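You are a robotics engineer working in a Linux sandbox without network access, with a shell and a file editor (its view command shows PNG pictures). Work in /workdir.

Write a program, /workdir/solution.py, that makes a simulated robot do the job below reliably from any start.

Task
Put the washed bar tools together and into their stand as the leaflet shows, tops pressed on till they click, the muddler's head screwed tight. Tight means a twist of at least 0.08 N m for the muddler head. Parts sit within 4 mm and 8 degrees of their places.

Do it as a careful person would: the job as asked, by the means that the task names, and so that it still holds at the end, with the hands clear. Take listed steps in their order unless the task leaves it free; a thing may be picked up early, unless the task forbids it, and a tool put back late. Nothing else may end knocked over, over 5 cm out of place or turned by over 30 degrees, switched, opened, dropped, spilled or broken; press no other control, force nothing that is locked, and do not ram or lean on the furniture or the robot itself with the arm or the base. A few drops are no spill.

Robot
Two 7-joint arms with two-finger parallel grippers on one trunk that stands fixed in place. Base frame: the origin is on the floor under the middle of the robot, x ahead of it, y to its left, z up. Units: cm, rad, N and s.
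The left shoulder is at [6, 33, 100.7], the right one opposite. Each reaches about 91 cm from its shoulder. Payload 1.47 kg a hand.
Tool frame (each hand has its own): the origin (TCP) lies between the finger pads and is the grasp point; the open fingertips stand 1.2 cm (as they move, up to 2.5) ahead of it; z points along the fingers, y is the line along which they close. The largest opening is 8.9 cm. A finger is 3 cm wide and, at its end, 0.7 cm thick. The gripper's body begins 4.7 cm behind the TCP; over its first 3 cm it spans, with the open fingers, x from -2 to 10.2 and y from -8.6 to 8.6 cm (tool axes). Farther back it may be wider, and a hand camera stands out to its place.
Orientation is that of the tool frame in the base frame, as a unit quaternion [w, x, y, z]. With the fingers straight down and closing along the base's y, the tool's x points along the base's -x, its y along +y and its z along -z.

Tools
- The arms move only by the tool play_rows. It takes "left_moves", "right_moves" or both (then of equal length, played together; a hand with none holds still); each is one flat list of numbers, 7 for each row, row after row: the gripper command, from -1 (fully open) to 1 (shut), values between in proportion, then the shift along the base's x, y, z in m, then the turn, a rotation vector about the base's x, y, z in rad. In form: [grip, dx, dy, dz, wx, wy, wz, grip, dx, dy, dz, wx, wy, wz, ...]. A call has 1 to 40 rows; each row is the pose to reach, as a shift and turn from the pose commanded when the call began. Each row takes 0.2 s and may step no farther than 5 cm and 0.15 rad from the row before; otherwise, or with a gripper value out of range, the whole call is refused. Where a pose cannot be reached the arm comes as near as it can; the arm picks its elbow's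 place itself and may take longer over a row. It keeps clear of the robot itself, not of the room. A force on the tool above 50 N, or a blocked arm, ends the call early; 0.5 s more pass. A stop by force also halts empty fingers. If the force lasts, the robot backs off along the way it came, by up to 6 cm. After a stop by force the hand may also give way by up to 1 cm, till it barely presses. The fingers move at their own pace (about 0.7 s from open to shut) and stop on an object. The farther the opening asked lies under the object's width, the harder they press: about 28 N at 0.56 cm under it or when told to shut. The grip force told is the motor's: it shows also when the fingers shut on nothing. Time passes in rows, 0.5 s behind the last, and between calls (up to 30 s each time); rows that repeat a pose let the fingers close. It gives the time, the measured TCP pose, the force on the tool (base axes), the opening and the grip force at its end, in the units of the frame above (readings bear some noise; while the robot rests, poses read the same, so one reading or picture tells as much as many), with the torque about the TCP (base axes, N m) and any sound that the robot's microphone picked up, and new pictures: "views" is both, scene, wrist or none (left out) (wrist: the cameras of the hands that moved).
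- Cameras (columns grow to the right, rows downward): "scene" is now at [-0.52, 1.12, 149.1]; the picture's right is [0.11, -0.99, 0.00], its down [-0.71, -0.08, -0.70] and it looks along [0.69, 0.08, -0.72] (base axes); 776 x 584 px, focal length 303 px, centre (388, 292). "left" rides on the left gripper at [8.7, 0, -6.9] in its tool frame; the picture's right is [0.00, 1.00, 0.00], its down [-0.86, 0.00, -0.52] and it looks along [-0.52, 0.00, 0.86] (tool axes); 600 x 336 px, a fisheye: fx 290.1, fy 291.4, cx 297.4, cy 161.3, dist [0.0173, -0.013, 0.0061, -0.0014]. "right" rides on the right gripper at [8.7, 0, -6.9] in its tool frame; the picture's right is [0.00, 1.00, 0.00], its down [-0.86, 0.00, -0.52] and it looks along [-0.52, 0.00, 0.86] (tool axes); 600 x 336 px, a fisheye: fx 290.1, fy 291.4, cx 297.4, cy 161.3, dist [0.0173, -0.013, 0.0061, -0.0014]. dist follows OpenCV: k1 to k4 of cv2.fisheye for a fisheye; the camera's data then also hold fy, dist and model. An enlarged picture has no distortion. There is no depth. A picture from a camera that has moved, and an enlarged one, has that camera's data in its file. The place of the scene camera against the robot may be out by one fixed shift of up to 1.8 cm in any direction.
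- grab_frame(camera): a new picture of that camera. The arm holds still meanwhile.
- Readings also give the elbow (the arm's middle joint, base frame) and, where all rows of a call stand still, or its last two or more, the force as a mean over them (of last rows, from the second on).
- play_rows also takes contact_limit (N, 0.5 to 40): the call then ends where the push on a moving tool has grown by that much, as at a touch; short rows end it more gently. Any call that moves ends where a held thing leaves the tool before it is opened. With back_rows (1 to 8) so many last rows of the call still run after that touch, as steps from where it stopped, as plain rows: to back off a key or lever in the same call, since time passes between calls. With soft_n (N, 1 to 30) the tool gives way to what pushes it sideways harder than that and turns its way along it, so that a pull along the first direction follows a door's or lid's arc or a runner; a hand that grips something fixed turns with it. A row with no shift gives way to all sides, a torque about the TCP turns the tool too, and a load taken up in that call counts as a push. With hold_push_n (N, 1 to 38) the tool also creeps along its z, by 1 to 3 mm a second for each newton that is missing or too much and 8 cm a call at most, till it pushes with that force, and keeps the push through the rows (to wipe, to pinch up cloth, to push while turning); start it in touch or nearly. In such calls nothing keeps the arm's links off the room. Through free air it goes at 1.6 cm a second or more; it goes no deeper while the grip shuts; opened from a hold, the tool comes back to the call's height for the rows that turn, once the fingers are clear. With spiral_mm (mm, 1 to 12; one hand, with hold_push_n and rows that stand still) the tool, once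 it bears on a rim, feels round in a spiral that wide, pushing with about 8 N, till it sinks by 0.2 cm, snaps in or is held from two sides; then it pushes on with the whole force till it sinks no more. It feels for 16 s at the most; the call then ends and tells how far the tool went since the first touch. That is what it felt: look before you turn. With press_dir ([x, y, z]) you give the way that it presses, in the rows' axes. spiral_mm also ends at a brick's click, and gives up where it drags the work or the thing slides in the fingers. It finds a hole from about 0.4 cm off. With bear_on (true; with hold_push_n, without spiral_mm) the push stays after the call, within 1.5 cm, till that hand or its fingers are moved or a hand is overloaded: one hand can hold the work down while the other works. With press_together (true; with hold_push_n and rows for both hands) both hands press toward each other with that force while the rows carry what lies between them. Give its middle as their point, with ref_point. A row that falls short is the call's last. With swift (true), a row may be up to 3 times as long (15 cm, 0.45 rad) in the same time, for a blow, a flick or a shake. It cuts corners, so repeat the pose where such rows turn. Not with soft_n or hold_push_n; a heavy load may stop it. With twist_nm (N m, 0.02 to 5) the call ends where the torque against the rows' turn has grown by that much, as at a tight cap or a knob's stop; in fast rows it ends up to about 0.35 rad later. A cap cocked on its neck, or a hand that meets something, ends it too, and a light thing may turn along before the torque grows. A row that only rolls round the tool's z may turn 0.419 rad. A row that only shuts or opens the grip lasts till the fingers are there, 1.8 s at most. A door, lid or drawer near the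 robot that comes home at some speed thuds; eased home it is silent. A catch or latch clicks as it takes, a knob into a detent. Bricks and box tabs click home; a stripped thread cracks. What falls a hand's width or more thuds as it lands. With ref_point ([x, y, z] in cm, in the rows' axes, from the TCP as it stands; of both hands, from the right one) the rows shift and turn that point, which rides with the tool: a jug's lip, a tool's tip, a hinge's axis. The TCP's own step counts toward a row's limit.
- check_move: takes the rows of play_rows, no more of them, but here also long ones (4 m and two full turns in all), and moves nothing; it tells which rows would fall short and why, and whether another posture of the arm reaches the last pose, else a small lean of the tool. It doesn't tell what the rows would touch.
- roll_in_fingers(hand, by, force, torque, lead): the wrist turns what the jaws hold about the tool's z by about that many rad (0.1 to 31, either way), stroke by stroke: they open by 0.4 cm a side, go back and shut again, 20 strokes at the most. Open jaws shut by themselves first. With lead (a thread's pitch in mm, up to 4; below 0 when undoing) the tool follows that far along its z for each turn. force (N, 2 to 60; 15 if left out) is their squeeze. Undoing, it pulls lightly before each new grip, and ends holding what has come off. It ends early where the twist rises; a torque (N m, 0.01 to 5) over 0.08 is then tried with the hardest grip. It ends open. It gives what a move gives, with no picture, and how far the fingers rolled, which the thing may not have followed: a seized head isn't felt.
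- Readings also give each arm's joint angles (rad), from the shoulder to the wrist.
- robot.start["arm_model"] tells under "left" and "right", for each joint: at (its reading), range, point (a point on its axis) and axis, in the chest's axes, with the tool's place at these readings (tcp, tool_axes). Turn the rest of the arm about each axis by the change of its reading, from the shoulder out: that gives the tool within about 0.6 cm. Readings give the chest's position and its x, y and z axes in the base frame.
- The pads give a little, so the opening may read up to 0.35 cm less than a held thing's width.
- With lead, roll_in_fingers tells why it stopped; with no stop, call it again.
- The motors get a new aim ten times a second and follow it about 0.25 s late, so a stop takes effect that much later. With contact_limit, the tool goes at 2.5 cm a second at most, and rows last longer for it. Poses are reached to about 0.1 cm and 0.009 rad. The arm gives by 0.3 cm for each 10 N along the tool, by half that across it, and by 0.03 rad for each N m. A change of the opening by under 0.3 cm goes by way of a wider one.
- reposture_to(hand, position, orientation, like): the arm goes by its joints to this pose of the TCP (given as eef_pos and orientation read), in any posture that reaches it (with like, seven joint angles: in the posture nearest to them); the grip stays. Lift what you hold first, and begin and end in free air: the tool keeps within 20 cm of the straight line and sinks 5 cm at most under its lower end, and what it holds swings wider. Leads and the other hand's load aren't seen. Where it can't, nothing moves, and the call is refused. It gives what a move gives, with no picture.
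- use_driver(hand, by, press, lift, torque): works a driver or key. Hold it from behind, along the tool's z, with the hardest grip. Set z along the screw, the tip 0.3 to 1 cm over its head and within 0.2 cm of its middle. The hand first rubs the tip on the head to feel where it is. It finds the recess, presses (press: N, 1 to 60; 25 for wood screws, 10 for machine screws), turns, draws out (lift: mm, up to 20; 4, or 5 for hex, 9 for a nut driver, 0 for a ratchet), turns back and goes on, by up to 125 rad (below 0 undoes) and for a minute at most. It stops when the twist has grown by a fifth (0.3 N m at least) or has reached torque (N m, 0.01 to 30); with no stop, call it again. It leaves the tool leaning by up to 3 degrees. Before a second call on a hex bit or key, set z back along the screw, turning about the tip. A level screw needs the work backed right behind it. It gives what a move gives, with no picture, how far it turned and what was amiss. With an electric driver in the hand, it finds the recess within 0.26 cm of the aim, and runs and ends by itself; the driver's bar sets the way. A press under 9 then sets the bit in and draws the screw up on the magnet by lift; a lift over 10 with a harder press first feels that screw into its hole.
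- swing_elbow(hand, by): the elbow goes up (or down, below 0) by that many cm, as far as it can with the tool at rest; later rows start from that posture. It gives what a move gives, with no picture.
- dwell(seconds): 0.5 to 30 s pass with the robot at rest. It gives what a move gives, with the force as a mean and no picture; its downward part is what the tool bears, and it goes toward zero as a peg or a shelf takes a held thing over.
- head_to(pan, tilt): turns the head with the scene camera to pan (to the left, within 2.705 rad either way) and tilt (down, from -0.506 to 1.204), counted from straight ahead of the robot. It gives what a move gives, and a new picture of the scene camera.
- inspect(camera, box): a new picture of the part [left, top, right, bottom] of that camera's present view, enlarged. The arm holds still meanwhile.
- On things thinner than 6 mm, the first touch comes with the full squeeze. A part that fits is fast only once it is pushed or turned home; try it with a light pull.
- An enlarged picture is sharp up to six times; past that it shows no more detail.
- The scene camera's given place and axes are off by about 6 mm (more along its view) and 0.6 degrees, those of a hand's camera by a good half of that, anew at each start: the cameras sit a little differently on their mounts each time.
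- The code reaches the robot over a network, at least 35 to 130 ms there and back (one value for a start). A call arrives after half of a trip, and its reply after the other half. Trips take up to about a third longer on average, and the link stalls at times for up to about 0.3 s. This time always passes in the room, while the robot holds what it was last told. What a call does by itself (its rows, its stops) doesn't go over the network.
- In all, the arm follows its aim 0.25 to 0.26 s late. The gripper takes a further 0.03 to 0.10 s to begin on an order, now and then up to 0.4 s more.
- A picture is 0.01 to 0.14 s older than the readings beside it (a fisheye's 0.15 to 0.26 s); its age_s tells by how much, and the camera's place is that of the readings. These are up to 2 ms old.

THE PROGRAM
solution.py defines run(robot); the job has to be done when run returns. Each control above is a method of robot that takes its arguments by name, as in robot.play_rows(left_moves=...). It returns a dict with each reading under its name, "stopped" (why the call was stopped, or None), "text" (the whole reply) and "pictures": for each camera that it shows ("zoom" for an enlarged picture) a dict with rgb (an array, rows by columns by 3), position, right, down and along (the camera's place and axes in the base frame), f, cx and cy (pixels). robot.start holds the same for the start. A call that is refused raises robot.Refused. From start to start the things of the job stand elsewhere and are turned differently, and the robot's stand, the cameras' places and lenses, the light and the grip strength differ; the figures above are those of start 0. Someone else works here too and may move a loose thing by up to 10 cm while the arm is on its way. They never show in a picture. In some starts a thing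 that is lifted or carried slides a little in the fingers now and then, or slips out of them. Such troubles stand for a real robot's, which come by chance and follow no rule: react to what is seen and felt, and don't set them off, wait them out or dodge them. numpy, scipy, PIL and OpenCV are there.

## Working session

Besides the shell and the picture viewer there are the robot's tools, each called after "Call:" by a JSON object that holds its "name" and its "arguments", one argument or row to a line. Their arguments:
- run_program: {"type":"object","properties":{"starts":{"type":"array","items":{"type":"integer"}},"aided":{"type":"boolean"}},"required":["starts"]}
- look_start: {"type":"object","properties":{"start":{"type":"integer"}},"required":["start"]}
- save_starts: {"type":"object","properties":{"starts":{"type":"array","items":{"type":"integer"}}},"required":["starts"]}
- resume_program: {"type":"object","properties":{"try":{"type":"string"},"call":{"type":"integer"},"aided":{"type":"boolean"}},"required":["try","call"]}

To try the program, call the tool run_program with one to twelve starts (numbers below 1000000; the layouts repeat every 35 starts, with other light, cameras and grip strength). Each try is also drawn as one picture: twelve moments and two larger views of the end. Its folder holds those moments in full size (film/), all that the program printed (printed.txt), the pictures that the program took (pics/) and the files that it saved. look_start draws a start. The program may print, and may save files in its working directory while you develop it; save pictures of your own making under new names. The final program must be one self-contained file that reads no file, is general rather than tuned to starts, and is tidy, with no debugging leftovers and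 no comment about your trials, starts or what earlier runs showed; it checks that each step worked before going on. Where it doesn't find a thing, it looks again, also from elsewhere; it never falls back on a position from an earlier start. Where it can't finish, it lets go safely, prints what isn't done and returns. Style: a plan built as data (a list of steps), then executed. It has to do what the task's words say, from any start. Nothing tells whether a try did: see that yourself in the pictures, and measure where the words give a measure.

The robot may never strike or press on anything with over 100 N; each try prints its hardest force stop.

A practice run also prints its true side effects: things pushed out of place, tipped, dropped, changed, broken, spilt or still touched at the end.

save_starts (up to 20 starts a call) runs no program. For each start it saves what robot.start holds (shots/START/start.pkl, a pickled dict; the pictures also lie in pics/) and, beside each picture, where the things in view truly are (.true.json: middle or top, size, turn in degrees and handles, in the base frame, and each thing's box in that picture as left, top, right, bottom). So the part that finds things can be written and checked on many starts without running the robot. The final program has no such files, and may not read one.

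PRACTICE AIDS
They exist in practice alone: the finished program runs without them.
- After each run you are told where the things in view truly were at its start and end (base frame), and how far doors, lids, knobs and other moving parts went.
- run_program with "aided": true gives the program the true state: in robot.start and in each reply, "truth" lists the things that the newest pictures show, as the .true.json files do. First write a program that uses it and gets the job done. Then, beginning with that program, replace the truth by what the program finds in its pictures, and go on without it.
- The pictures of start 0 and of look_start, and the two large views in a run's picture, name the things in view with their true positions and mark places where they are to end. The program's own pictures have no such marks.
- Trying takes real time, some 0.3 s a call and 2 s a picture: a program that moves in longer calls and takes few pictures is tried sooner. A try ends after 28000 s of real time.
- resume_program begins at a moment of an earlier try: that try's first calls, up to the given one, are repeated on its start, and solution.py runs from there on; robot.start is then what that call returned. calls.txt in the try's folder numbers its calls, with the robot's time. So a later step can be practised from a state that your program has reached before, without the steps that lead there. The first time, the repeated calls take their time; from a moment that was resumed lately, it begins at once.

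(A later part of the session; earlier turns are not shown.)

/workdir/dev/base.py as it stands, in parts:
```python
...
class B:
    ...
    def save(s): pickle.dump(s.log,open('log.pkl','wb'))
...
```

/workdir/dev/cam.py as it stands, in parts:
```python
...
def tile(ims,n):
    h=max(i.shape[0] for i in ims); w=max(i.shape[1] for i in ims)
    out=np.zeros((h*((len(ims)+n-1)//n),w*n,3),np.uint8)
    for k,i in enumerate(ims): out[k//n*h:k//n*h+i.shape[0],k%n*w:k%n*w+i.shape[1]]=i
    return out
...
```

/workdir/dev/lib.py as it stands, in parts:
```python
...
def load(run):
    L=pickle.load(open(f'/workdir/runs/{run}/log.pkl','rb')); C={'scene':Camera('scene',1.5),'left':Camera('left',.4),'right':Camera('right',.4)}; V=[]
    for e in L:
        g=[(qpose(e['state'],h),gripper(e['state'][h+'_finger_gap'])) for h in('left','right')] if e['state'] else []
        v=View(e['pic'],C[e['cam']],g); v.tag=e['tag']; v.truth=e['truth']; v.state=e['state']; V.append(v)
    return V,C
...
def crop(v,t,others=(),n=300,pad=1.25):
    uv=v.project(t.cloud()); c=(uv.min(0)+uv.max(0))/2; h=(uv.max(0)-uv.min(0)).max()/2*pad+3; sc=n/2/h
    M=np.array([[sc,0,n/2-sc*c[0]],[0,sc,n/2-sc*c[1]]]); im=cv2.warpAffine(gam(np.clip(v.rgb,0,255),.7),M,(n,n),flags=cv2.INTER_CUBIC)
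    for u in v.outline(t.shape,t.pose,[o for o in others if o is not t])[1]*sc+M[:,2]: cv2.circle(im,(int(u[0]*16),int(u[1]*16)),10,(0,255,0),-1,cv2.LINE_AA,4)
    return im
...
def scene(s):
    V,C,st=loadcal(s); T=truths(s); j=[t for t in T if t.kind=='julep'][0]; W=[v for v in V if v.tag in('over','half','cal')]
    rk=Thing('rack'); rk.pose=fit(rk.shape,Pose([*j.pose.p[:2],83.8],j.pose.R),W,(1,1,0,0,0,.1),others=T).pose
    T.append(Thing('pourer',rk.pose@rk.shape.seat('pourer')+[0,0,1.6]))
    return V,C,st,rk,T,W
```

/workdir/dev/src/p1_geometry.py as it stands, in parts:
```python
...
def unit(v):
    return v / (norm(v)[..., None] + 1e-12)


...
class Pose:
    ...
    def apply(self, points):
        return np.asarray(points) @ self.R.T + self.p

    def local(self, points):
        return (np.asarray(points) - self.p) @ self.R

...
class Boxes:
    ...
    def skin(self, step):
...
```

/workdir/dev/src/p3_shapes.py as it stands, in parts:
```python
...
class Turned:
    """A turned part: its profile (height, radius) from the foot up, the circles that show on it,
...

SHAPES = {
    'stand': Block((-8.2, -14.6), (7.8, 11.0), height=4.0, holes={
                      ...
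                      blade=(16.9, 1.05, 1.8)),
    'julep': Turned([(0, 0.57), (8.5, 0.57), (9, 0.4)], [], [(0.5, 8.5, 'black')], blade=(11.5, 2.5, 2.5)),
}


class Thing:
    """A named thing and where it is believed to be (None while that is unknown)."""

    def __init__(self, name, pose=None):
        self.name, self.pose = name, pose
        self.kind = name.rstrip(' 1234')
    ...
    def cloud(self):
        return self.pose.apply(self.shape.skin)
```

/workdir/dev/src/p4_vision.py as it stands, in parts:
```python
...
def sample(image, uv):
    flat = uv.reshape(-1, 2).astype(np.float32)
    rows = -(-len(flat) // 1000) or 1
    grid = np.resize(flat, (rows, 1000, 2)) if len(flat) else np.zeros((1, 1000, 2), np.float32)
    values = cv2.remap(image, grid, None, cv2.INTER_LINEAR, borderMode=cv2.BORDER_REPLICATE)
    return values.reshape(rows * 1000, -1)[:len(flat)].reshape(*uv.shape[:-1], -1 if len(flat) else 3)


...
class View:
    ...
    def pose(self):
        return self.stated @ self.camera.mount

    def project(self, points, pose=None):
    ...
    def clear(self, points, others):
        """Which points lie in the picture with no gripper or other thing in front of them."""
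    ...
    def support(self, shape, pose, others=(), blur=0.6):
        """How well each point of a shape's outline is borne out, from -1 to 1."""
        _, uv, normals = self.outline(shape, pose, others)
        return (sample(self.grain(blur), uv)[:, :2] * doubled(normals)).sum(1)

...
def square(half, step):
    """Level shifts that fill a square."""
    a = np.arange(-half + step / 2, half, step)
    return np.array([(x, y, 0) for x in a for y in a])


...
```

View /tmp/a.png

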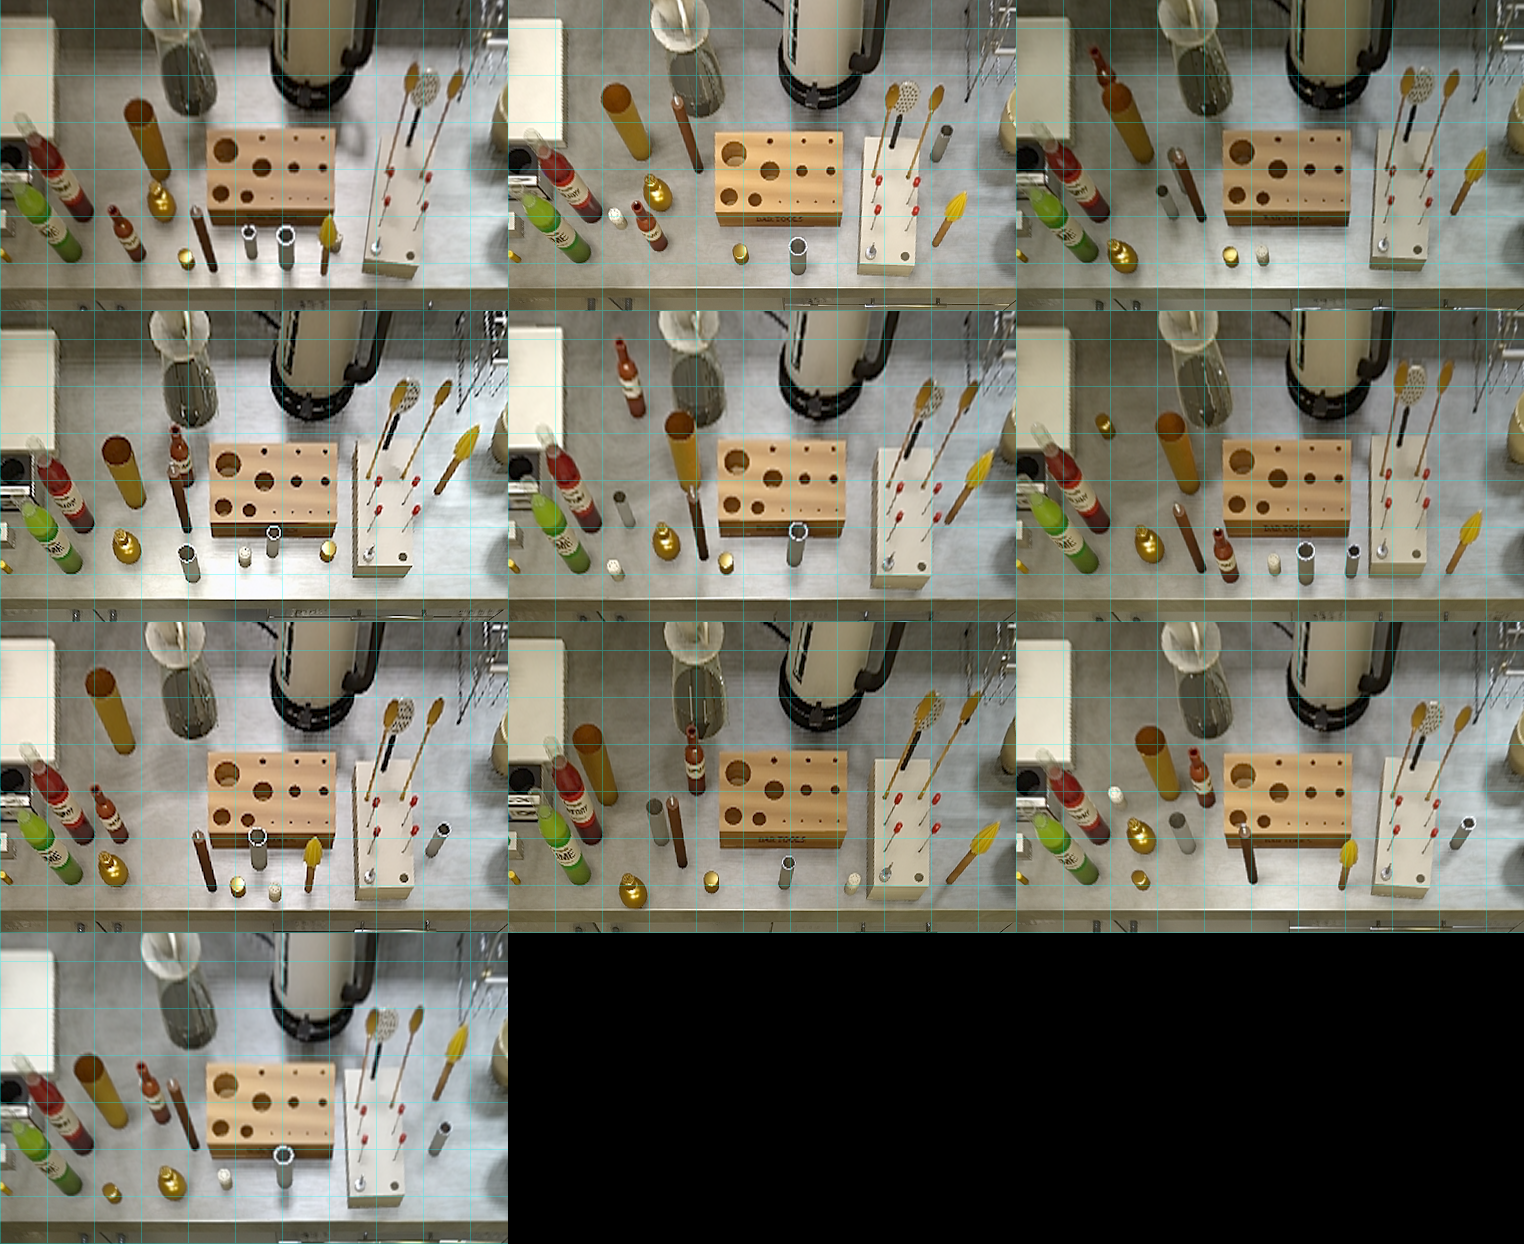

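```bash
cd /workdir/dev; cat > t7.py <<'E'
from lib import *
SHAPES['syrup']=Turned([(0,2.7),(10.5,2.7),(12.8,1.4),(15.5,1.4)],[(15.5,1.4)],[])
SHAPES['carafe']=Turned([(0,4.9),(2,5.3),(9.5,3.8),(11,4.2),(11.01,4.4),(11.5,4.4),(11.51,2.2),(18.5,5.3)],[(11.5,4.4),(18.5,5.3)],[])
SHAPES['kettle']=Turned([(0,8.3),(2,8.3),(2.01,7.6),(19,6.2),(21,3)],[(2,8.3),(19,6.2)],[])
SHAPES['cup']=Turned([(0,3),(3,5),(6.5,5.5)],[(6.5,5.5)],[])
ims=[]
for s in(3,7):
  V,C,st,rk,T,W=scene(s); W=W+[V[0]]+[v for v in V if v.tag=='raw']
  for k,p in(('syrup',(-8,38.5)),('syrup',(-16,41)),('carafe',(16.5,15.5)),('kettle',(21.5,-10)),('cup',(6,-52)))[s//4*2:s//4*3+2]:
    t=Thing(k,st.pose+[*p,-4])
    t.pose=fit(t.shape,t.pose,W,(2,2,0,0,0,0),reaches=(1.5,1,.5,.3)).pose; print(k,st.pose.local(t.pose.p))
    vs=sorted(W,key=lambda v:-v.clear(t.cloud(),[]).mean())[:5]
    for v in vs: ims.append(crop(v,t,T+[st,rk],n=300))
save(tile(ims,5))
E
python t7.py
```

```text
syrup [-8.375 38.632 -4.   ]
syrup [-16.245  41.23   -4.   ]
carafe [16.908 15.337 -4.   ]
kettle [22.213 -9.968 -4.   ]
cup [  6.548 -52.211  -4.   ]
```

View /tmp/a.png

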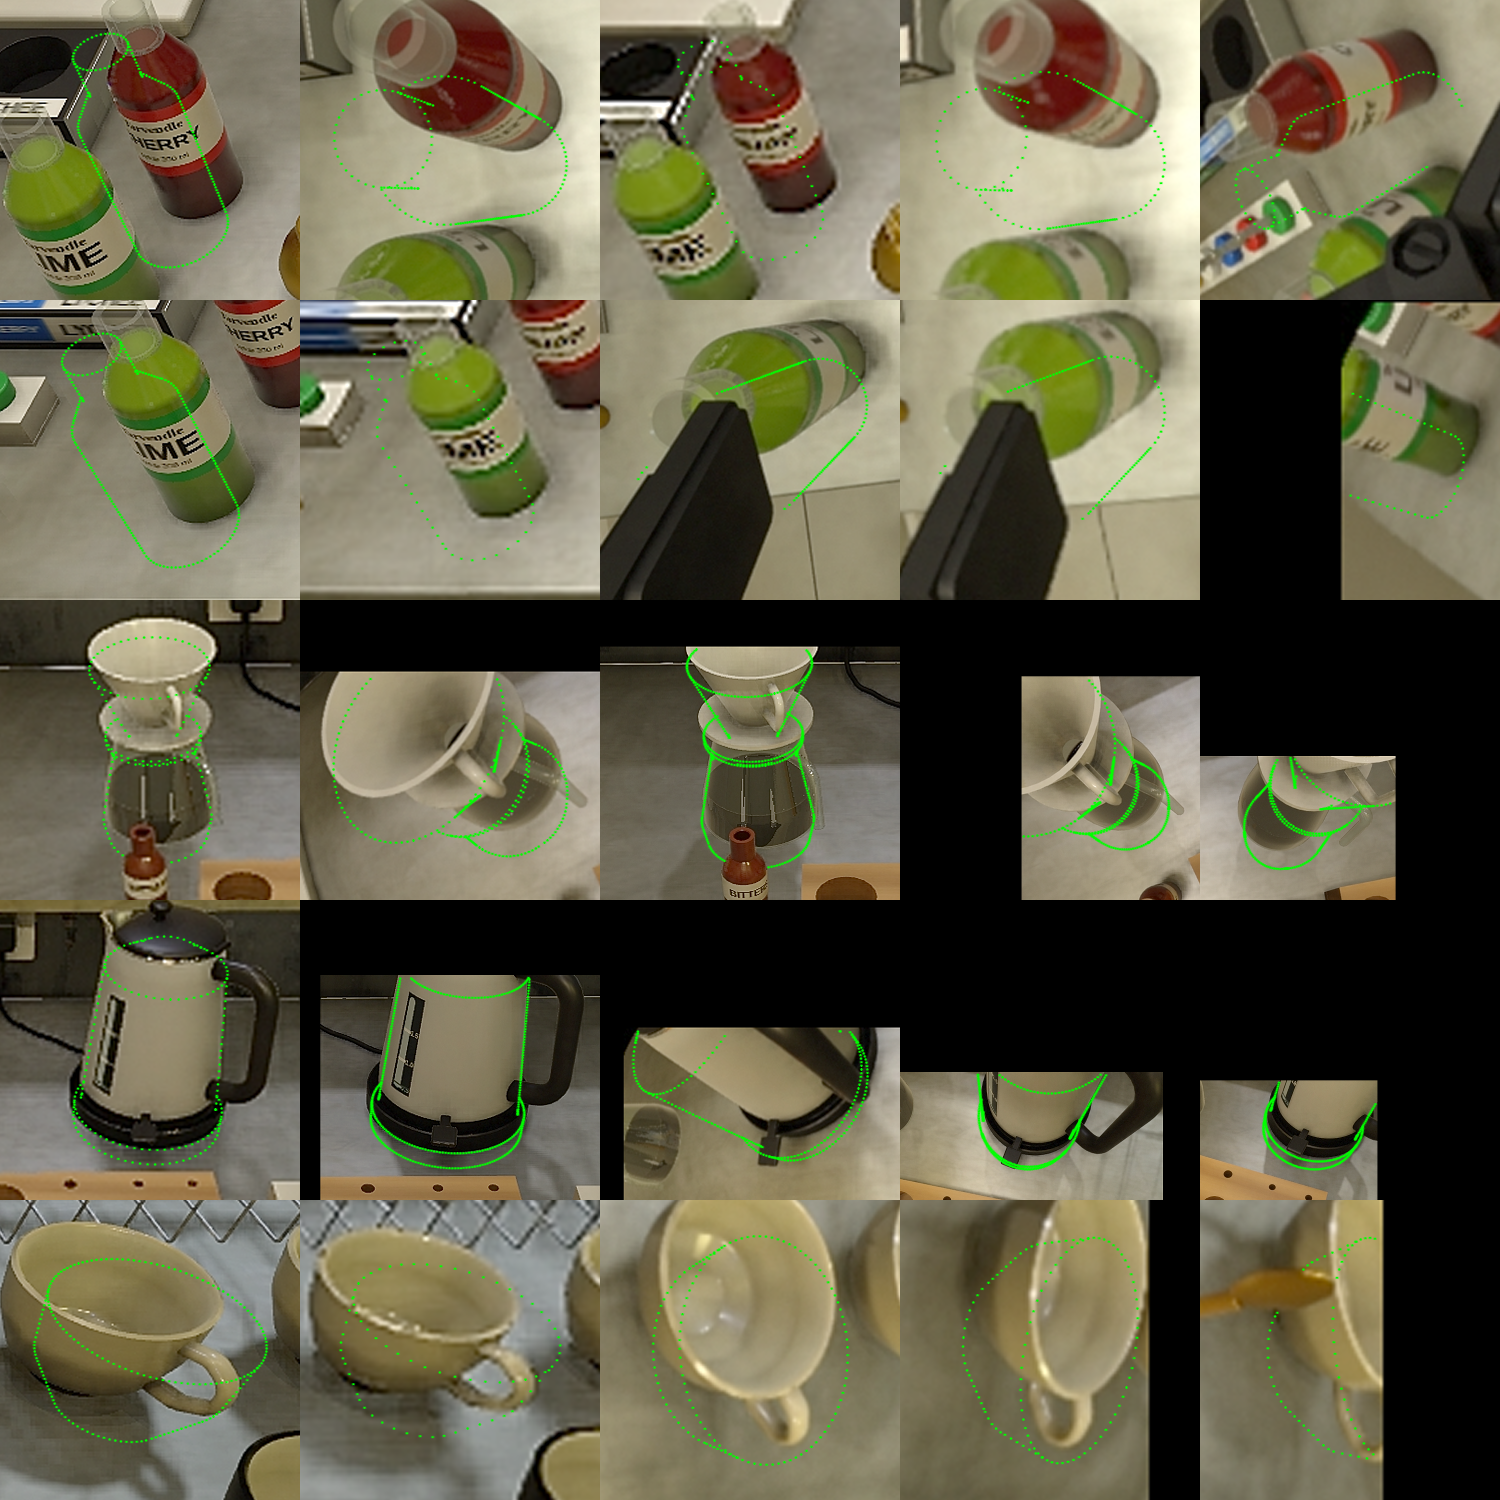

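```bash
cd /workdir/dev; cat > prof.py <<'E'
from lib import *
def score(shape,inst,blur):
    tot=n=0
    for pose,W,others in inst:
        for v in W:
            s=v.support(shape,pose,others,blur); tot+=s.sum(); n+=len(s)
    return tot/(n+20)
def descend(f,x,steps,rounds=3):
    x=np.array(x,float); best=f(x)
    for st in steps:
        for _ in range(rounds):
            ch=False
            for i in range(len(x)):
                for sg in(1,-1):
                    while True:
                        y=x.copy(); y[i]+=sg*st; b=f(y)
                        if b>best+1e-5: x,best,ch=y,b,True
                        else: break
            if not ch: break
    return x,best
E
cat > t7.py <<'E'
from prof import *
K={'cherry':(lambda a:Turned([(0,a[0]),(a[1],a[0]),(a[2],a[3]),(a[4],a[3])],[(a[4],a[3])],[]),[-5,38,2.7,10.5,12.8,1.4,15.5]),
'lime':(lambda a:Turned([(0,a[0]),(a[1],a[0]),(a[2],a[3]),(a[4],a[3])],[(a[4],a[3])],[]),[-13.5,40,2.7,10.5,12.8,1.4,15.5]),
'carafe':(lambda a:Turned([(0,a[0]),(3,a[1]),(a[2]-.5,a[3]),(a[2]-.499,a[4]),(a[2],a[4]),(a[2]+.001,a[5]),(a[6],a[7])],[(a[2],a[4]),(a[6],a[7])],[]),[20,15.5,4.9,5.5,10.5,4,5,2.2,18,5.7]),
'kettle':(lambda a:Turned([(0,a[0]),(a[1],a[0]),(a[1]+.001,a[2]),(a[3],a[4]),(a[3]+2.5,2)],[(a[1],a[0]),(a[3],a[4])],[]),[25,-10,8.6,1.8,7.8,20.5,6.2]),
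'cup':(lambda a:Turned([(0,a[0]),(3,a[1]),(a[2],a[3])],[(a[2],a[3])],[]),[10.5,-51,3,4.8,6,5.5])}
ims=[]; SC=[scene(s) for s in(3,7)]
for k,(mk,x) in K.items():
    x=np.array(x,float); SHAPES[k]=mk(x[2:])
    I=[]
    for V,C,st,rk,T,W in SC:
        t=Thing(k,st.pose+[*x[:2],-4]); I.append((st,sorted(W+[V[0]],key=lambda v:-v.clear(t.cloud(),[]).mean())[:4]))
    for blur,steps in((5,(1,.5)),(2.5,(.5,.25)),(1,(.2,.1))):
        x,b=descend(lambda x:score(mk(x[2:]),[(st.pose+[*x[:2],-4],W,[]) for st,W in I],blur),x,steps,2)
    print(k,x,b); SHAPES[k]=mk(x[2:]); t=Thing(k,st.pose+[*x[:2],-4])
    for v in I[1][1]+I[0][1][:0]: ims.append(crop(v,t,[],n=300))
save(tile(ims,4))
E
time python t7.py
```

```text
cherry [-5.15 38.25  2.5  10.8  12.55  1.25 13.25] 0.7657220366365249
lime [-13.65  40.75   2.45  10.7   13.05   1.25  13.25] 0.6615359512235178
carafe [19.75 15.15  5.15  5.45 11.6   3.55  5.1   1.95 18.75  5.7 ] 0.784854254254204
kettle [ 24.8  -10.35   8.1   -0.2    8.45  21.2    5.7 ] 0.6807480694949863Traceback (most recent call last):
  File "/workdir/dev/t7.py", line 14, in <module>
    x,b=descend(lambda x:score(mk(x[2:]),[(st.pose+[*x[:2],-4],W,[]) for st,W in I],blur),x,steps,2)
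        ~~~~~~~^^^^^^^^^^^^^^^^^^^^^^^^^^^^^^^^^^^^^^^^^^^^^^^^^^^^^^^^^^^^^^^^^^^^^^^^^^^^^^^^^^^^^
  File "/workdir/dev/prof.py", line 16, in descend
    y=x.copy(); y[i]+=sg*st; b=f(y)
                               ~^^^
  File "/workdir/dev/t7.py", line 14, in <lambda>
    x,b=descend(lambda x:score(mk(x[2:]),[(st.pose+[*x[:2],-4],W,[]) for st,W in I],blur),x,steps,2)
                               ~~^^^^^^^
  File "/workdir/dev/t7.py", line 6, in <lambda>
    'cup':(lambda a:Turned([(0,a[0]),(3,a[1]),(a[2],a[3])],[(a[2],a[3])],[]),[10.5,-51,3,4.8,6,5.5])}
                    ~~~~~~^^^^^^^^^^^^^^^^^^^^^^^^^^^^^^^^^^^^^^^^^^^^^^^^^^
  File "/workdir/dev/src/p3_shapes.py", line 27, in __init__
    self.skin, self.skin_normals = self._surface(0.45)
                                   ~~~~~~~~~~~~~^^^^^^
  File "/workdir/dev/src/p3_shapes.py", line 44, in _surface
    c = circle(r, step)
  File "/workdir/dev/src/p3_shapes.py", line 12, in circle
    a = np.linspace(0, 2 * np.pi, int(2 * np.pi * radius / step) + 6, endpoint=False)
    raise ValueError(
        f"Number of samples, {num}, must be non-negative."
    )
ValueError: Number of samples, -3, must be non-negative.

real	0m53.708s
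user	0m49.109s
sys	0m4.296s
```

View /tmp/a.png

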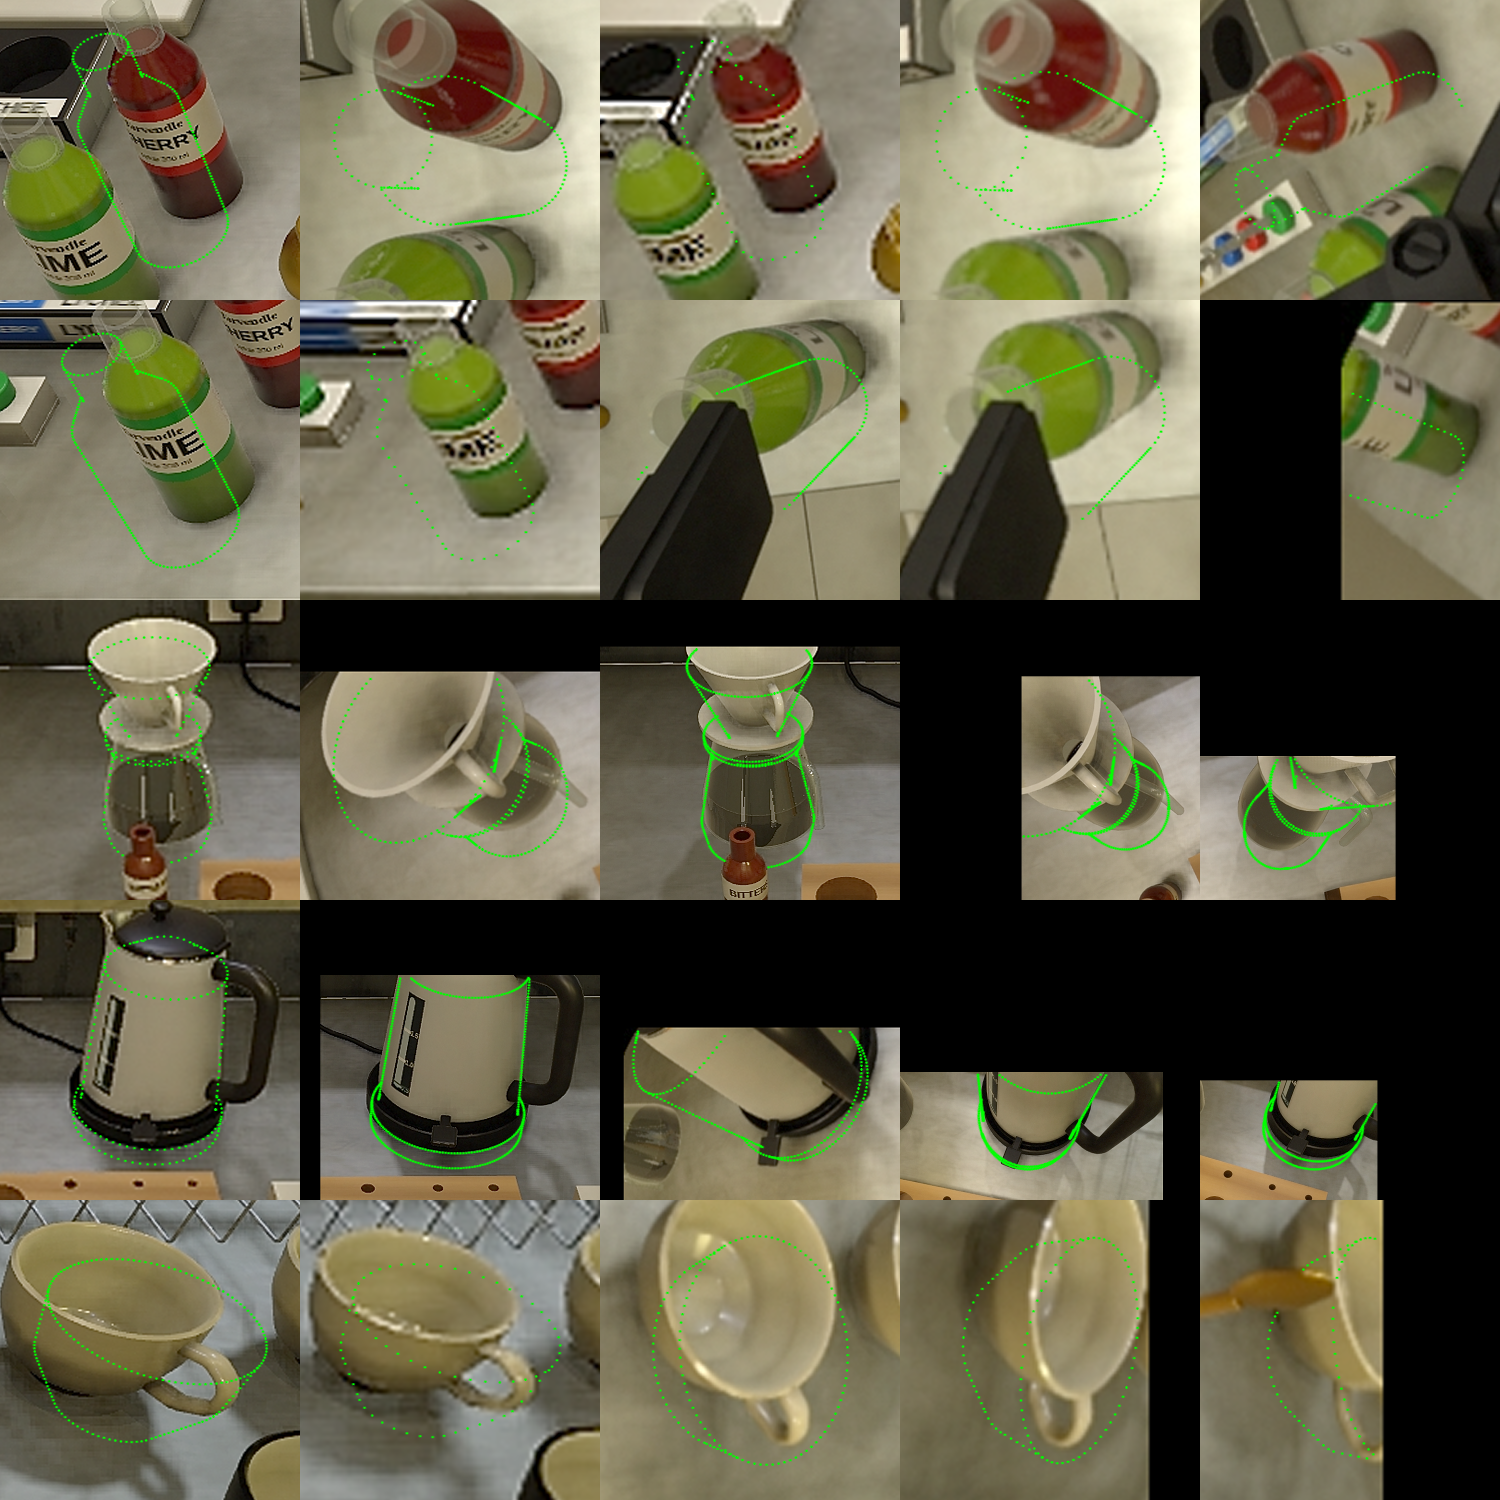

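```bash
cd /workdir/dev; cat > t7.py <<'E'
from prof import *
syr=lambda a:Turned([(0,a[0]),(a[1],a[0]),(a[2],1.25),(15.3,1.25)],[(a[3],a[0]),(a[4],a[0])],[])
K={'cherry':(syr,[-5.1,38.2,2.5,10.8,12.8,5,9.5]),
'lime':(syr,[-13.6,40.7,2.5,10.8,12.8,5,9.5]),
'carafe':(lambda a:Turned([(0,a[0]),(3,a[1]),(a[2]-.5,a[3]),(a[2]-.499,a[4]),(a[2],a[4]),(a[2]+.001,a[5]),(a[6],a[7])],[(a[2],a[4]),(a[6],a[7])],[]),[19.75,15.15,5.15,5.45,11.6,3.55,5.1,1.95,18.75,5.7]),
'kettle':(lambda a:Turned([(0,a[0]),(2,a[0]),(2.001,a[1]),(a[2],a[3]),(a[2]+2.5,2)],[(2,a[0]),(a[2],a[3])],[]),[25.2,-10.3,8.8,7.9,21.2,5.7]),
'cup':(lambda a:Turned([(0,3),(2.5,max(4,a[0])),(max(5,a[1]),a[2])],[(a[1],a[2])],[]),[10.5,-51,4.6,6,5.5])}
ims=[]; SC=[scene(s) for s in(3,7)]
for k,(mk,x) in K.items():
    x=np.array(x,float); SHAPES[k]=mk(x[2:])
    I=[]
    for V,C,st,rk,T,W in SC:
        t=Thing(k,st.pose+[*x[:2],-4]); I.append((st,sorted(W+[V[0]],key=lambda v:-v.clear(t.cloud(),[]).mean())[:4]))
    for blur,steps in((2.5,(.5,.25)),(1,(.2,.1)))[k!='cup':]:
        x,b=descend(lambda x:score(mk(x[2:]),[(st.pose+[*x[:2],-4],W,[]) for st,W in I],blur),x,steps,2)
    print(k,x,b); SHAPES[k]=mk(x[2:]); t=Thing(k,st.pose+[*x[:2],-4])
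    for v in I[1][1]+I[0][1][:0]: ims.append(crop(v,t,[],n=260))
save(tile(ims,4))
E
time python t7.py
```

```text
cherry [-5.2 38.2  2.5 10.7 13.4  5.3  9.1] 0.772796248219353
lime [-13.7  40.7   2.5  10.6  13.3   5.3   9.1] 0.7046266569337187
carafe [19.75 15.15  5.15  5.45 11.6   3.55  5.1   1.95 18.75  5.7 ] 0.7848542542542039
kettle [ 25.4 -10.4   8.8   8.1  21.3   5.9] 0.7361395864735688
cup [ 10.   -51.5    4.7    6.45   5.5 ] 0.7087670549634412
real	0m24.292s
user	0m21.167s
sys	0m2.955s
```

View /tmp/a.png

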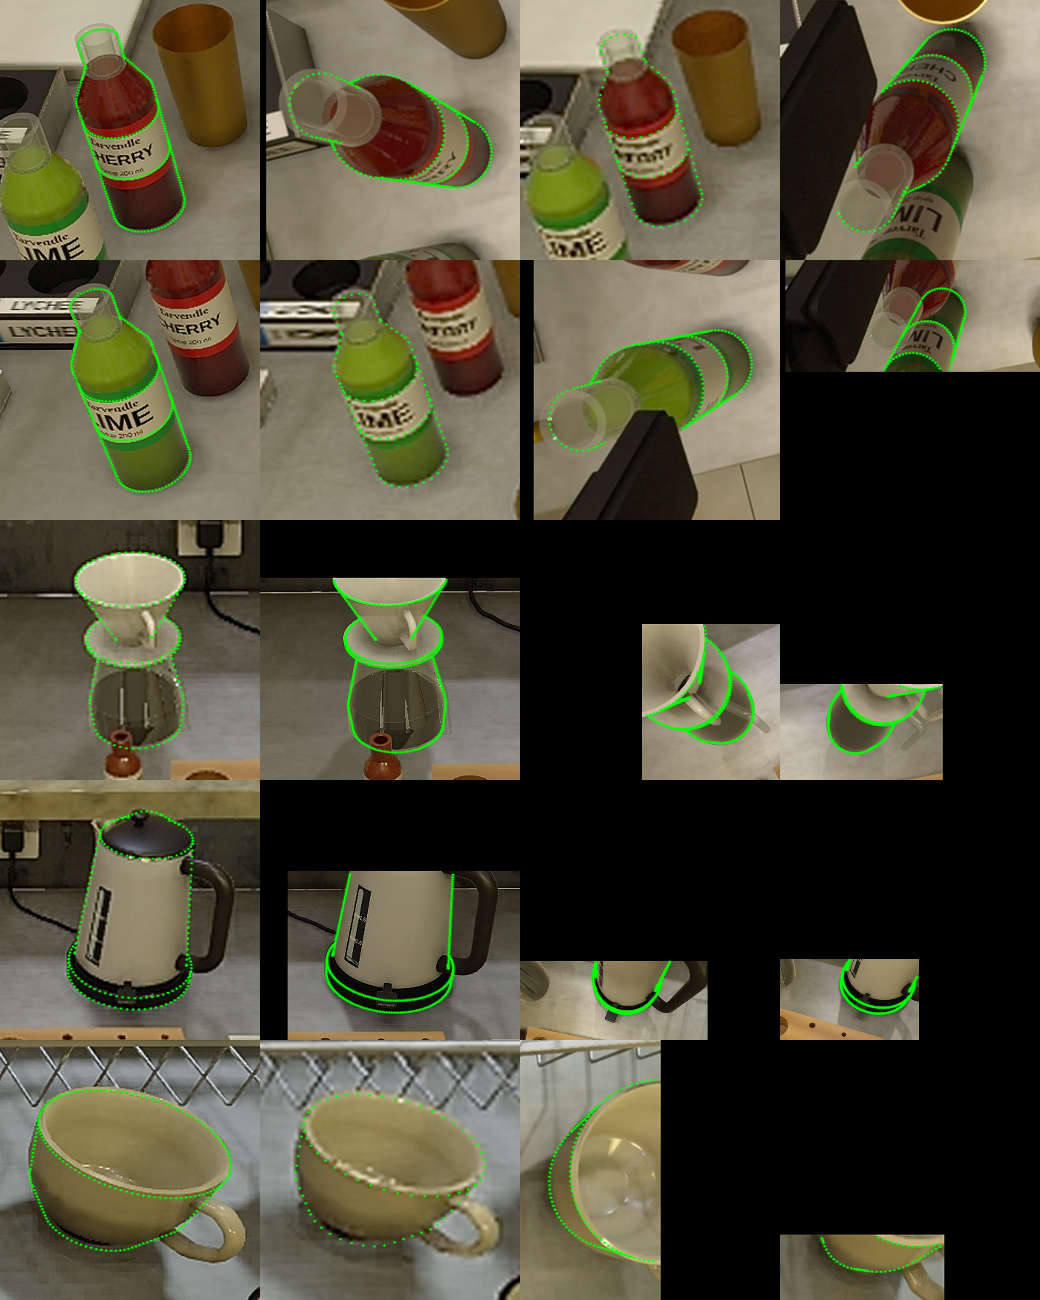

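```bash
cd /workdir/dev; python - <<'E'
s=open('src/p3_shapes.py').read()
s=s.replace("""blade=(11.5, 2.5, 2.5)),
}""","""blade=(11.5, 2.5, 2.5)),
    'red syrup': Turned(SYRUP, [(5.3, 2.5), (9.1, 2.5)], [(0.3, 4.5, 'red glass'), (9.5, 12.5, 'red glass')]),
    'green syrup': Turned(SYRUP, [(5.3, 2.5), (9.1, 2.5)], [(0.3, 4.5, 'green'), (9.5, 12.5, 'green')]),
    'carafe': Turned([(0, 5.15), (3, 5.45), (11.1, 3.55), (11.101, 5.1), (11.6, 5.1), (11.601, 1.95), (18.75, 5.7)],
                     [(11.6, 5.1), (18.75, 5.7)], [(12, 18.7, 'cream')]),
    'kettle': Turned([(0, 8.8), (2, 8.8), (2.001, 8.1), (21.3, 5.9), (23.8, 2)], [(2, 8.8), (21.3, 5.9)],
                     [(0.2, 1.9, 'black')]),
    'cup': Turned([(0, 3), (2.5, 4.7), (6.45, 5.5)], [(6.45, 5.5)], []),
}""").replace("SHAPES = {","SYRUP = [(0, 2.5), (10.7, 2.5), (13.3, 1.25), (15.3, 1.25)]\nSHAPES = {")
open('src/p3_shapes.py','w').write(s)
E
cat > t7.py <<'E'
from prof import *
D={}
for s in range(10):
    V,C,st,rk,T,W=scene(s)
    T+=[Thing(k,st.pose+[*p,-4]) for k,p in(('red syrup',(-5.2,38.2)),('green syrup',(-13.7,40.7)),('carafe',(19.75,15.15)),('kettle',(25.4,-10.4)))]
    P=st.pose.p+square(45,1.5)+[0,0,-4]; P=P[np.abs(P[:,0]-st.pose.p[0]+5)<15]; wh={}
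    for v in W:
        c=v.clear(P,T+[st,rk]); wh.setdefault(v.camera.name,[]).append(sample(v.rgb,v.project(P[c])))
    wh={k:np.median(np.log((np.vstack(x)+4)/(np.vstack(x)[:,1:2]+4)),0) for k,x in wh.items()}; print(s,{k:x[[0,2]].round(2).tolist() for k,x in wh.items()})
    for v in W:
        for t in T:
            sh=t.shape; eye=t.pose.local(v.pose.p); fac=(unit(eye-sh.skin)*sh.skin_normals).sum(1)>.3
            for a,b,n in sh.colours:
                m=fac&(sh.skin[:,2]>a)&(sh.skin[:,2]<b); q=t.pose.apply(sh.skin[m]); q=q[v.clear(q,[o for o in T+[st,rk] if o is not t])]
                if len(q)<10: continue
                c=np.log(sample(v.rgb,v.project(q))+4)-wh[v.camera.name]
                D.setdefault((t.kind,n,a,v.camera.name=='scene'),[]).append(np.median(np.c_[c[:,0]-c[:,1],c[:,2]-c[:,1],c.max(1)-np.log(np.median(v.rgb))],0))
for k,x in sorted(D.items()): x=np.array(x); print(k,len(x),*np.percentile(x,[3,50,97],axis=0).T.round(2))
E
python t7.py
```

```text
0 {'scene': [0.05999999865889549, -0.07000000029802322], 'left': [0.11999999731779099, -0.25999999046325684], 'right': [0.11999999731779099, -0.25]}
1 {'scene': [0.05000000074505806, -0.10000000149011612], 'left': [0.05000000074505806, -0.12999999523162842], 'right': [0.07000000029802322, -0.15000000596046448]}
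2 {'scene': [-0.009999999776482582, -0.07000000029802322], 'left': [0.03999999910593033, -0.18000000715255737], 'right': [0.05000000074505806, -0.1899999976158142]}
3 {'scene': [0.019999999552965164, -0.03999999910593033], 'left': [0.03999999910593033, -0.2199999988079071], 'right': [0.05000000074505806, -0.18000000715255737]}
4 {'scene': [0.029999999329447746, -0.05000000074505806], 'left': [0.10000000149011612, -0.18000000715255737], 'right': [0.07000000029802322, -0.18000000715255737]}
5 {'scene': [0.029999999329447746, -0.07999999821186066], 'left': [0.07000000029802322, -0.1899999976158142], 'right': [0.07999999821186066, -0.20999999344348907]}
6 {'scene': [0.05000000074505806, -0.03999999910593033], 'left': [0.05999999865889549, -0.14000000059604645], 'right': [0.07999999821186066, -0.1599999964237213]}
7 {'scene': [0.05000000074505806, -0.10999999940395355], 'left': [0.09000000357627869, -0.20999999344348907], 'right': [0.09000000357627869, -0.2800000011920929]}
8 {'scene': [0.029999999329447746, -0.07999999821186066], 'left': [0.07999999821186066, -0.14000000059604645], 'right': [0.07999999821186066, -0.20000000298023224]}
9 {'scene': [-0.009999999776482582, -0.0], 'left': [0.09000000357627869, -0.14000000059604645], 'right': [0.0, -0.10000000149011612]}
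('body', 'brass', 1, False) 42 [0.3  0.36 0.41] [-1.47 -1.19 -0.94] [-0.73 -0.41 -0.14]
('body', 'brass', 1, True) 10 [0.34 0.38 0.44] [-1.65 -1.55 -1.47] [-0.2  -0.07 -0.02]
('bottle', 'cream', 3.5, False) 47 [0.06 0.14 0.2 ] [-0.38 -0.29 -0.02] [-0.7  -0.14  0.13]
('bottle', 'cream', 3.5, True) 9 [0.09 0.11 0.16] [-0.37 -0.32 -0.25] [0.19 0.35 0.54]
('bottle', 'red glass', 0.3, False) 56 [0.28 0.43 0.61] [-0.24 -0.19 -0.14] [-1.47 -1.06 -0.66]
('bottle', 'red glass', 0.3, True) 9 [0.62 0.66 0.79] [-0.44 -0.33 -0.26] [-0.81 -0.66 -0.4 ]
('bottle', 'red glass', 5.9, False) 51 [0.68 0.87 1.02] [-0.77 -0.52 -0.3 ] [-0.99 -0.54 -0.29]
('bottle', 'red glass', 5.9, True) 10 [0.87 0.95 0.97] [-0.86 -0.74 -0.6 ] [-0.42 -0.15 -0.07]
('cap', 'brass', 0.3, False) 71 [0.13 0.27 0.38] [-1.45 -1.18 -0.49] [-0.5   0.15  0.59]
('cap', 'brass', 0.3, True) 12 [0.22 0.27 0.41] [-1.51 -1.11 -0.83] [-0.24  0.2   0.54]
('carafe', 'cream', 12, True) 10 [0.06 0.08 0.1 ] [-0.41 -0.3  -0.22] [0.08 0.2  0.37]
('green syrup', 'green', 0.3, False) 14 [-0.14 -0.1  -0.09] [-0.68 -0.61 -0.47] [-1.49 -1.24 -0.57]
('green syrup', 'green', 0.3, True) 10 [-0.23 -0.19 -0.15] [-1.31 -1.   -0.92] [-0.67 -0.53 -0.19]
('green syrup', 'green', 9.5, False) 17 [-0.36 -0.27  0.  ] [-1.79 -1.58 -0.15] [-1.28 -0.31 -0.03]
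('green syrup', 'green', 9.5, True) 10 [-0.27 -0.26 -0.24] [-2.14 -2.   -1.88] [0.   0.11 0.26]
('handle', 'dark wood', 0.5, False) 76 [0.18 0.39 0.6 ] [-0.57 -0.3  -0.11] [-1.77 -1.15 -0.76]
('handle', 'dark wood', 0.5, True) 11 [0.47 0.56 0.62] [-0.75 -0.6  -0.48] [-1.08 -0.76 -0.51]
('head', 'cream', 0.3, False) 75 [0.01 0.02 0.07] [-0.06 -0.01  0.03] [-0.29  0.4   0.74]
('head', 'cream', 0.3, True) 14 [0.03 0.05 0.09] [-0.31 -0.14 -0.08] [0.21 0.63 0.85]
('julep', 'black', 0.5, False) 32 [0.04 0.07 0.11] [-0.16 -0.08 -0.01] [-1.78 -1.47 -1.19]
('julep', 'black', 0.5, True) 10 [0.07 0.09 0.13] [-0.23 -0.18 -0.09] [-1.78 -1.62 -1.36]
('kettle', 'black', 0.2, False) 87 [0.   0.04 0.08] [-0.08  0.    0.08] [-2.44 -2.21 -1.99]
('kettle', 'black', 0.2, True) 20 [0.01 0.05 0.06] [-0.16 -0.09 -0.06] [-2.47 -2.15 -1.63]
('large thimble', 'steel', 0.5, False) 53 [0.02 0.04 0.08] [-0.18 -0.13 -0.07] [-0.8  -0.43 -0.18]
('large thimble', 'steel', 0.5, True) 15 [0.03 0.05 0.08] [-0.28 -0.22 -0.13] [-0.38 -0.2   0.05]
('pick', 'red', 7.9, False) 123 [0.85 1.35 1.57] [-0.19 -0.05  0.04] [-0.18  0.11  0.42]
('pick', 'red', 7.9, True) 40 [1.25 1.49 1.79] [-0.31 -0.18 -0.06] [0.12 0.26 0.5 ]
('pourer', 'steel', 1.7, False) 34 [0.   0.02 0.05] [-0.1  -0.03  0.06] [-0.06  0.11  0.5 ]
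('pourer', 'steel', 1.7, True) 10 [0.02 0.03 0.04] [-0.12 -0.07 -0.02] [0.11 0.17 0.29]
('reamer', 'wood', 0.5, False) 33 [0.31 0.42 0.48] [-0.82 -0.63 -0.52] [-0.92 -0.51 -0.17]
('reamer', 'wood', 0.5, True) 10 [0.41 0.44 0.5 ] [-1.03 -0.94 -0.85] [-0.47 -0.24  0.03]
('reamer', 'yellow', 8.2, False) 25 [0.17 0.22 0.26] [-2.24 -1.96 -1.47] [-0.26  0.1   0.37]
('reamer', 'yellow', 8.2, True) 10 [0.22 0.25 0.28] [-2.56 -2.39 -2.24] [0.18 0.3  0.56]
('red syrup', 'red glass', 0.3, False) 12 [0.19 0.28 0.48] [-0.16 -0.12 -0.08] [-1.44 -1.27 -0.59]
('red syrup', 'red glass', 0.3, True) 10 [0.51 0.55 0.8 ] [-0.21 -0.17 -0.1 ] [-0.97 -0.83 -0.69]
('red syrup', 'red glass', 9.5, False) 20 [0.87 1.05 1.17] [-0.16 -0.1  -0.05] [-0.93 -0.78 -0.36]
('red syrup', 'red glass', 9.5, True) 10 [1.16 1.33 1.43] [-0.33 -0.26 -0.21] [-0.36 -0.22 -0.15]
('small thimble', 'steel', 0.5, False) 34 [-0.01  0.03  0.1 ] [-0.18 -0.11 -0.03] [-0.64 -0.39 -0.15]
('small thimble', 'steel', 0.5, True) 13 [0.02 0.04 0.07] [-0.27 -0.19 -0.12] [-0.43 -0.18  0.02]
('stirrer', 'brass', 0.5, False) 102 [0.23 0.29 0.36] [-1.41 -1.08 -0.79] [-0.18  0.1   0.35]
('stirrer', 'brass', 0.5, True) 20 [0.33 0.37 0.4 ] [-1.67 -1.49 -1.34] [-0.08  0.04  0.19]
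('top', 'brass', 1, False) 48 [0.32 0.38 0.42] [-1.52 -1.39 -1.19] [-0.62 -0.32 -0.16]
('top', 'brass', 1, True) 10 [0.35 0.37 0.41] [-1.63 -1.56 -1.49] [-0.1   0.    0.08]
```

```bash
cd /workdir/dev; python - <<'E'
from lib import *
V,C=load('011_start3')
for i in(0,1,2,3,4): print(V[i].tag,V[i].stated.p,V[i].stated.R[:,2],V[i].centre,V[i].f)
import json
for n in ('010','015'): print(open(f'../runs/010_start0/pics/{n}_zoom.json').read()[:700])
st=pickle.load(open('../shots/3/start.pkl','rb')); print(st.keys()); print({k:v for k,v in st['pictures']['left'].items() if k!='rgb'})
print(st['arm_model']['left'])
E
```

```text
wide [ -0.16   0.01 149.57] [ 0.731  0.001 -0.682] [387.5 291.5] [294.9 294.9]
half [ -0.16   0.01 149.57] [ 0.731  0.001 -0.682] [685.7 201.7] [1059.4 1059.4]
half [ -0.16   0.01 149.57] [ 0.731  0.001 -0.682] [ 35.4 201.7] [1059.4 1059.4]
raw [ 50.44  27.22 114.26] [-0.017  0.001 -1.   ] [296.9 160.8] [290.1 291.4]
over [ 50.44  27.21 114.26] [-0.017  0.001 -1.   ] [293.2 283.8] [397. 397.]
{"position": [61.29, -24.11, 107.77], "right": [-0.1381, -0.9904, 0.0034], "down": [-0.9881, 0.1376, -0.0689], "along": [0.0678, -0.013, -0.9977], "f": 772.2, "cx": 291.4, "cy": 178.2, "age_s": 0.234}
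{"position": [67.58, 4.55, 103.61], "right": [-0.1391, -0.9902, 0.0026], "down": [-0.988, 0.1385, -0.0684], "along": [0.0674, -0.0121, -0.9977], "f": 772.2, "cx": 291.4, "cy": 178.2, "age_s": 0.224}
dict_keys(['stopped', 'text', 't', 'left_eef_pos', 'left_orientation', 'left_wrist_force', 'left_torque', 'left_finger_gap', 'left_grip_force', 'left_joint angles', 'left_elbow', 'right_eef_pos', 'right_orientation', 'right_wrist_force', 'right_torque', 'right_finger_gap', 'right_grip_force', 'right_joint angles', 'right_elbow', 'chest position', 'chest axes', 'head pan, tilt', 'pictures', 'arm_model'])
{'position': array([ 30.04,   5.41, 114.55]), 'right': array([0.002, 1.   , 0.001]), 'down': array([ 0.856, -0.002,  0.518]), 'along': array([ 0.518, -0.001, -0.856]), 'f': 290.1, 'cx': 297.4, 'cy': 161.3, 'fy': 291.4, 'dist': array([ 0.017, -0.013,  0.006, -0.001]), 'model': 'fisheye', 'age_s': 0.167}
{'at': [0.76201, -0.17279, -0.05707, 1.91218, -0.00995, 1.40202, -2.43439], 'range': [[-3.05433, 3.05433], [-2.02458, 2.05949], [-3.05433, 3.05433], [-0.05236, 3.15905], [-3.05433, 3.05433], [-1.65806, 3.10669], [-3.05433, 3.05433]], 'point': [[6.0, 33.0, 0.0], [6.0, 33.0, 0.0], [2.35, 36.48, 28.86], [6.3, 33.13, 29.76], [33.0, 10.4, 31.65], [33.0, 10.4, 31.65], [38.77, 5.46, 21.95]], 'axis': [[0.0, 0.0, -1.0], [0.6904, 0.7235, 0.0], [0.1244, -0.1187, -0.9851], [0.6486, 0.7611, -0.0098], [-0.7493, 0.6406, 0.168], [0.6499, 0.7601, 0.0], [0.0, 0.0, 1.0]], 'slides': [False, False, False, False, False, False, False], 'tcp': [38.77, 5.46, 6.97], 'tool_axes': [[-1.0, 0.0002, 0.0], [0.0002, 1.0, 0.0], [0.0, 0.0, -1.0]]}
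```

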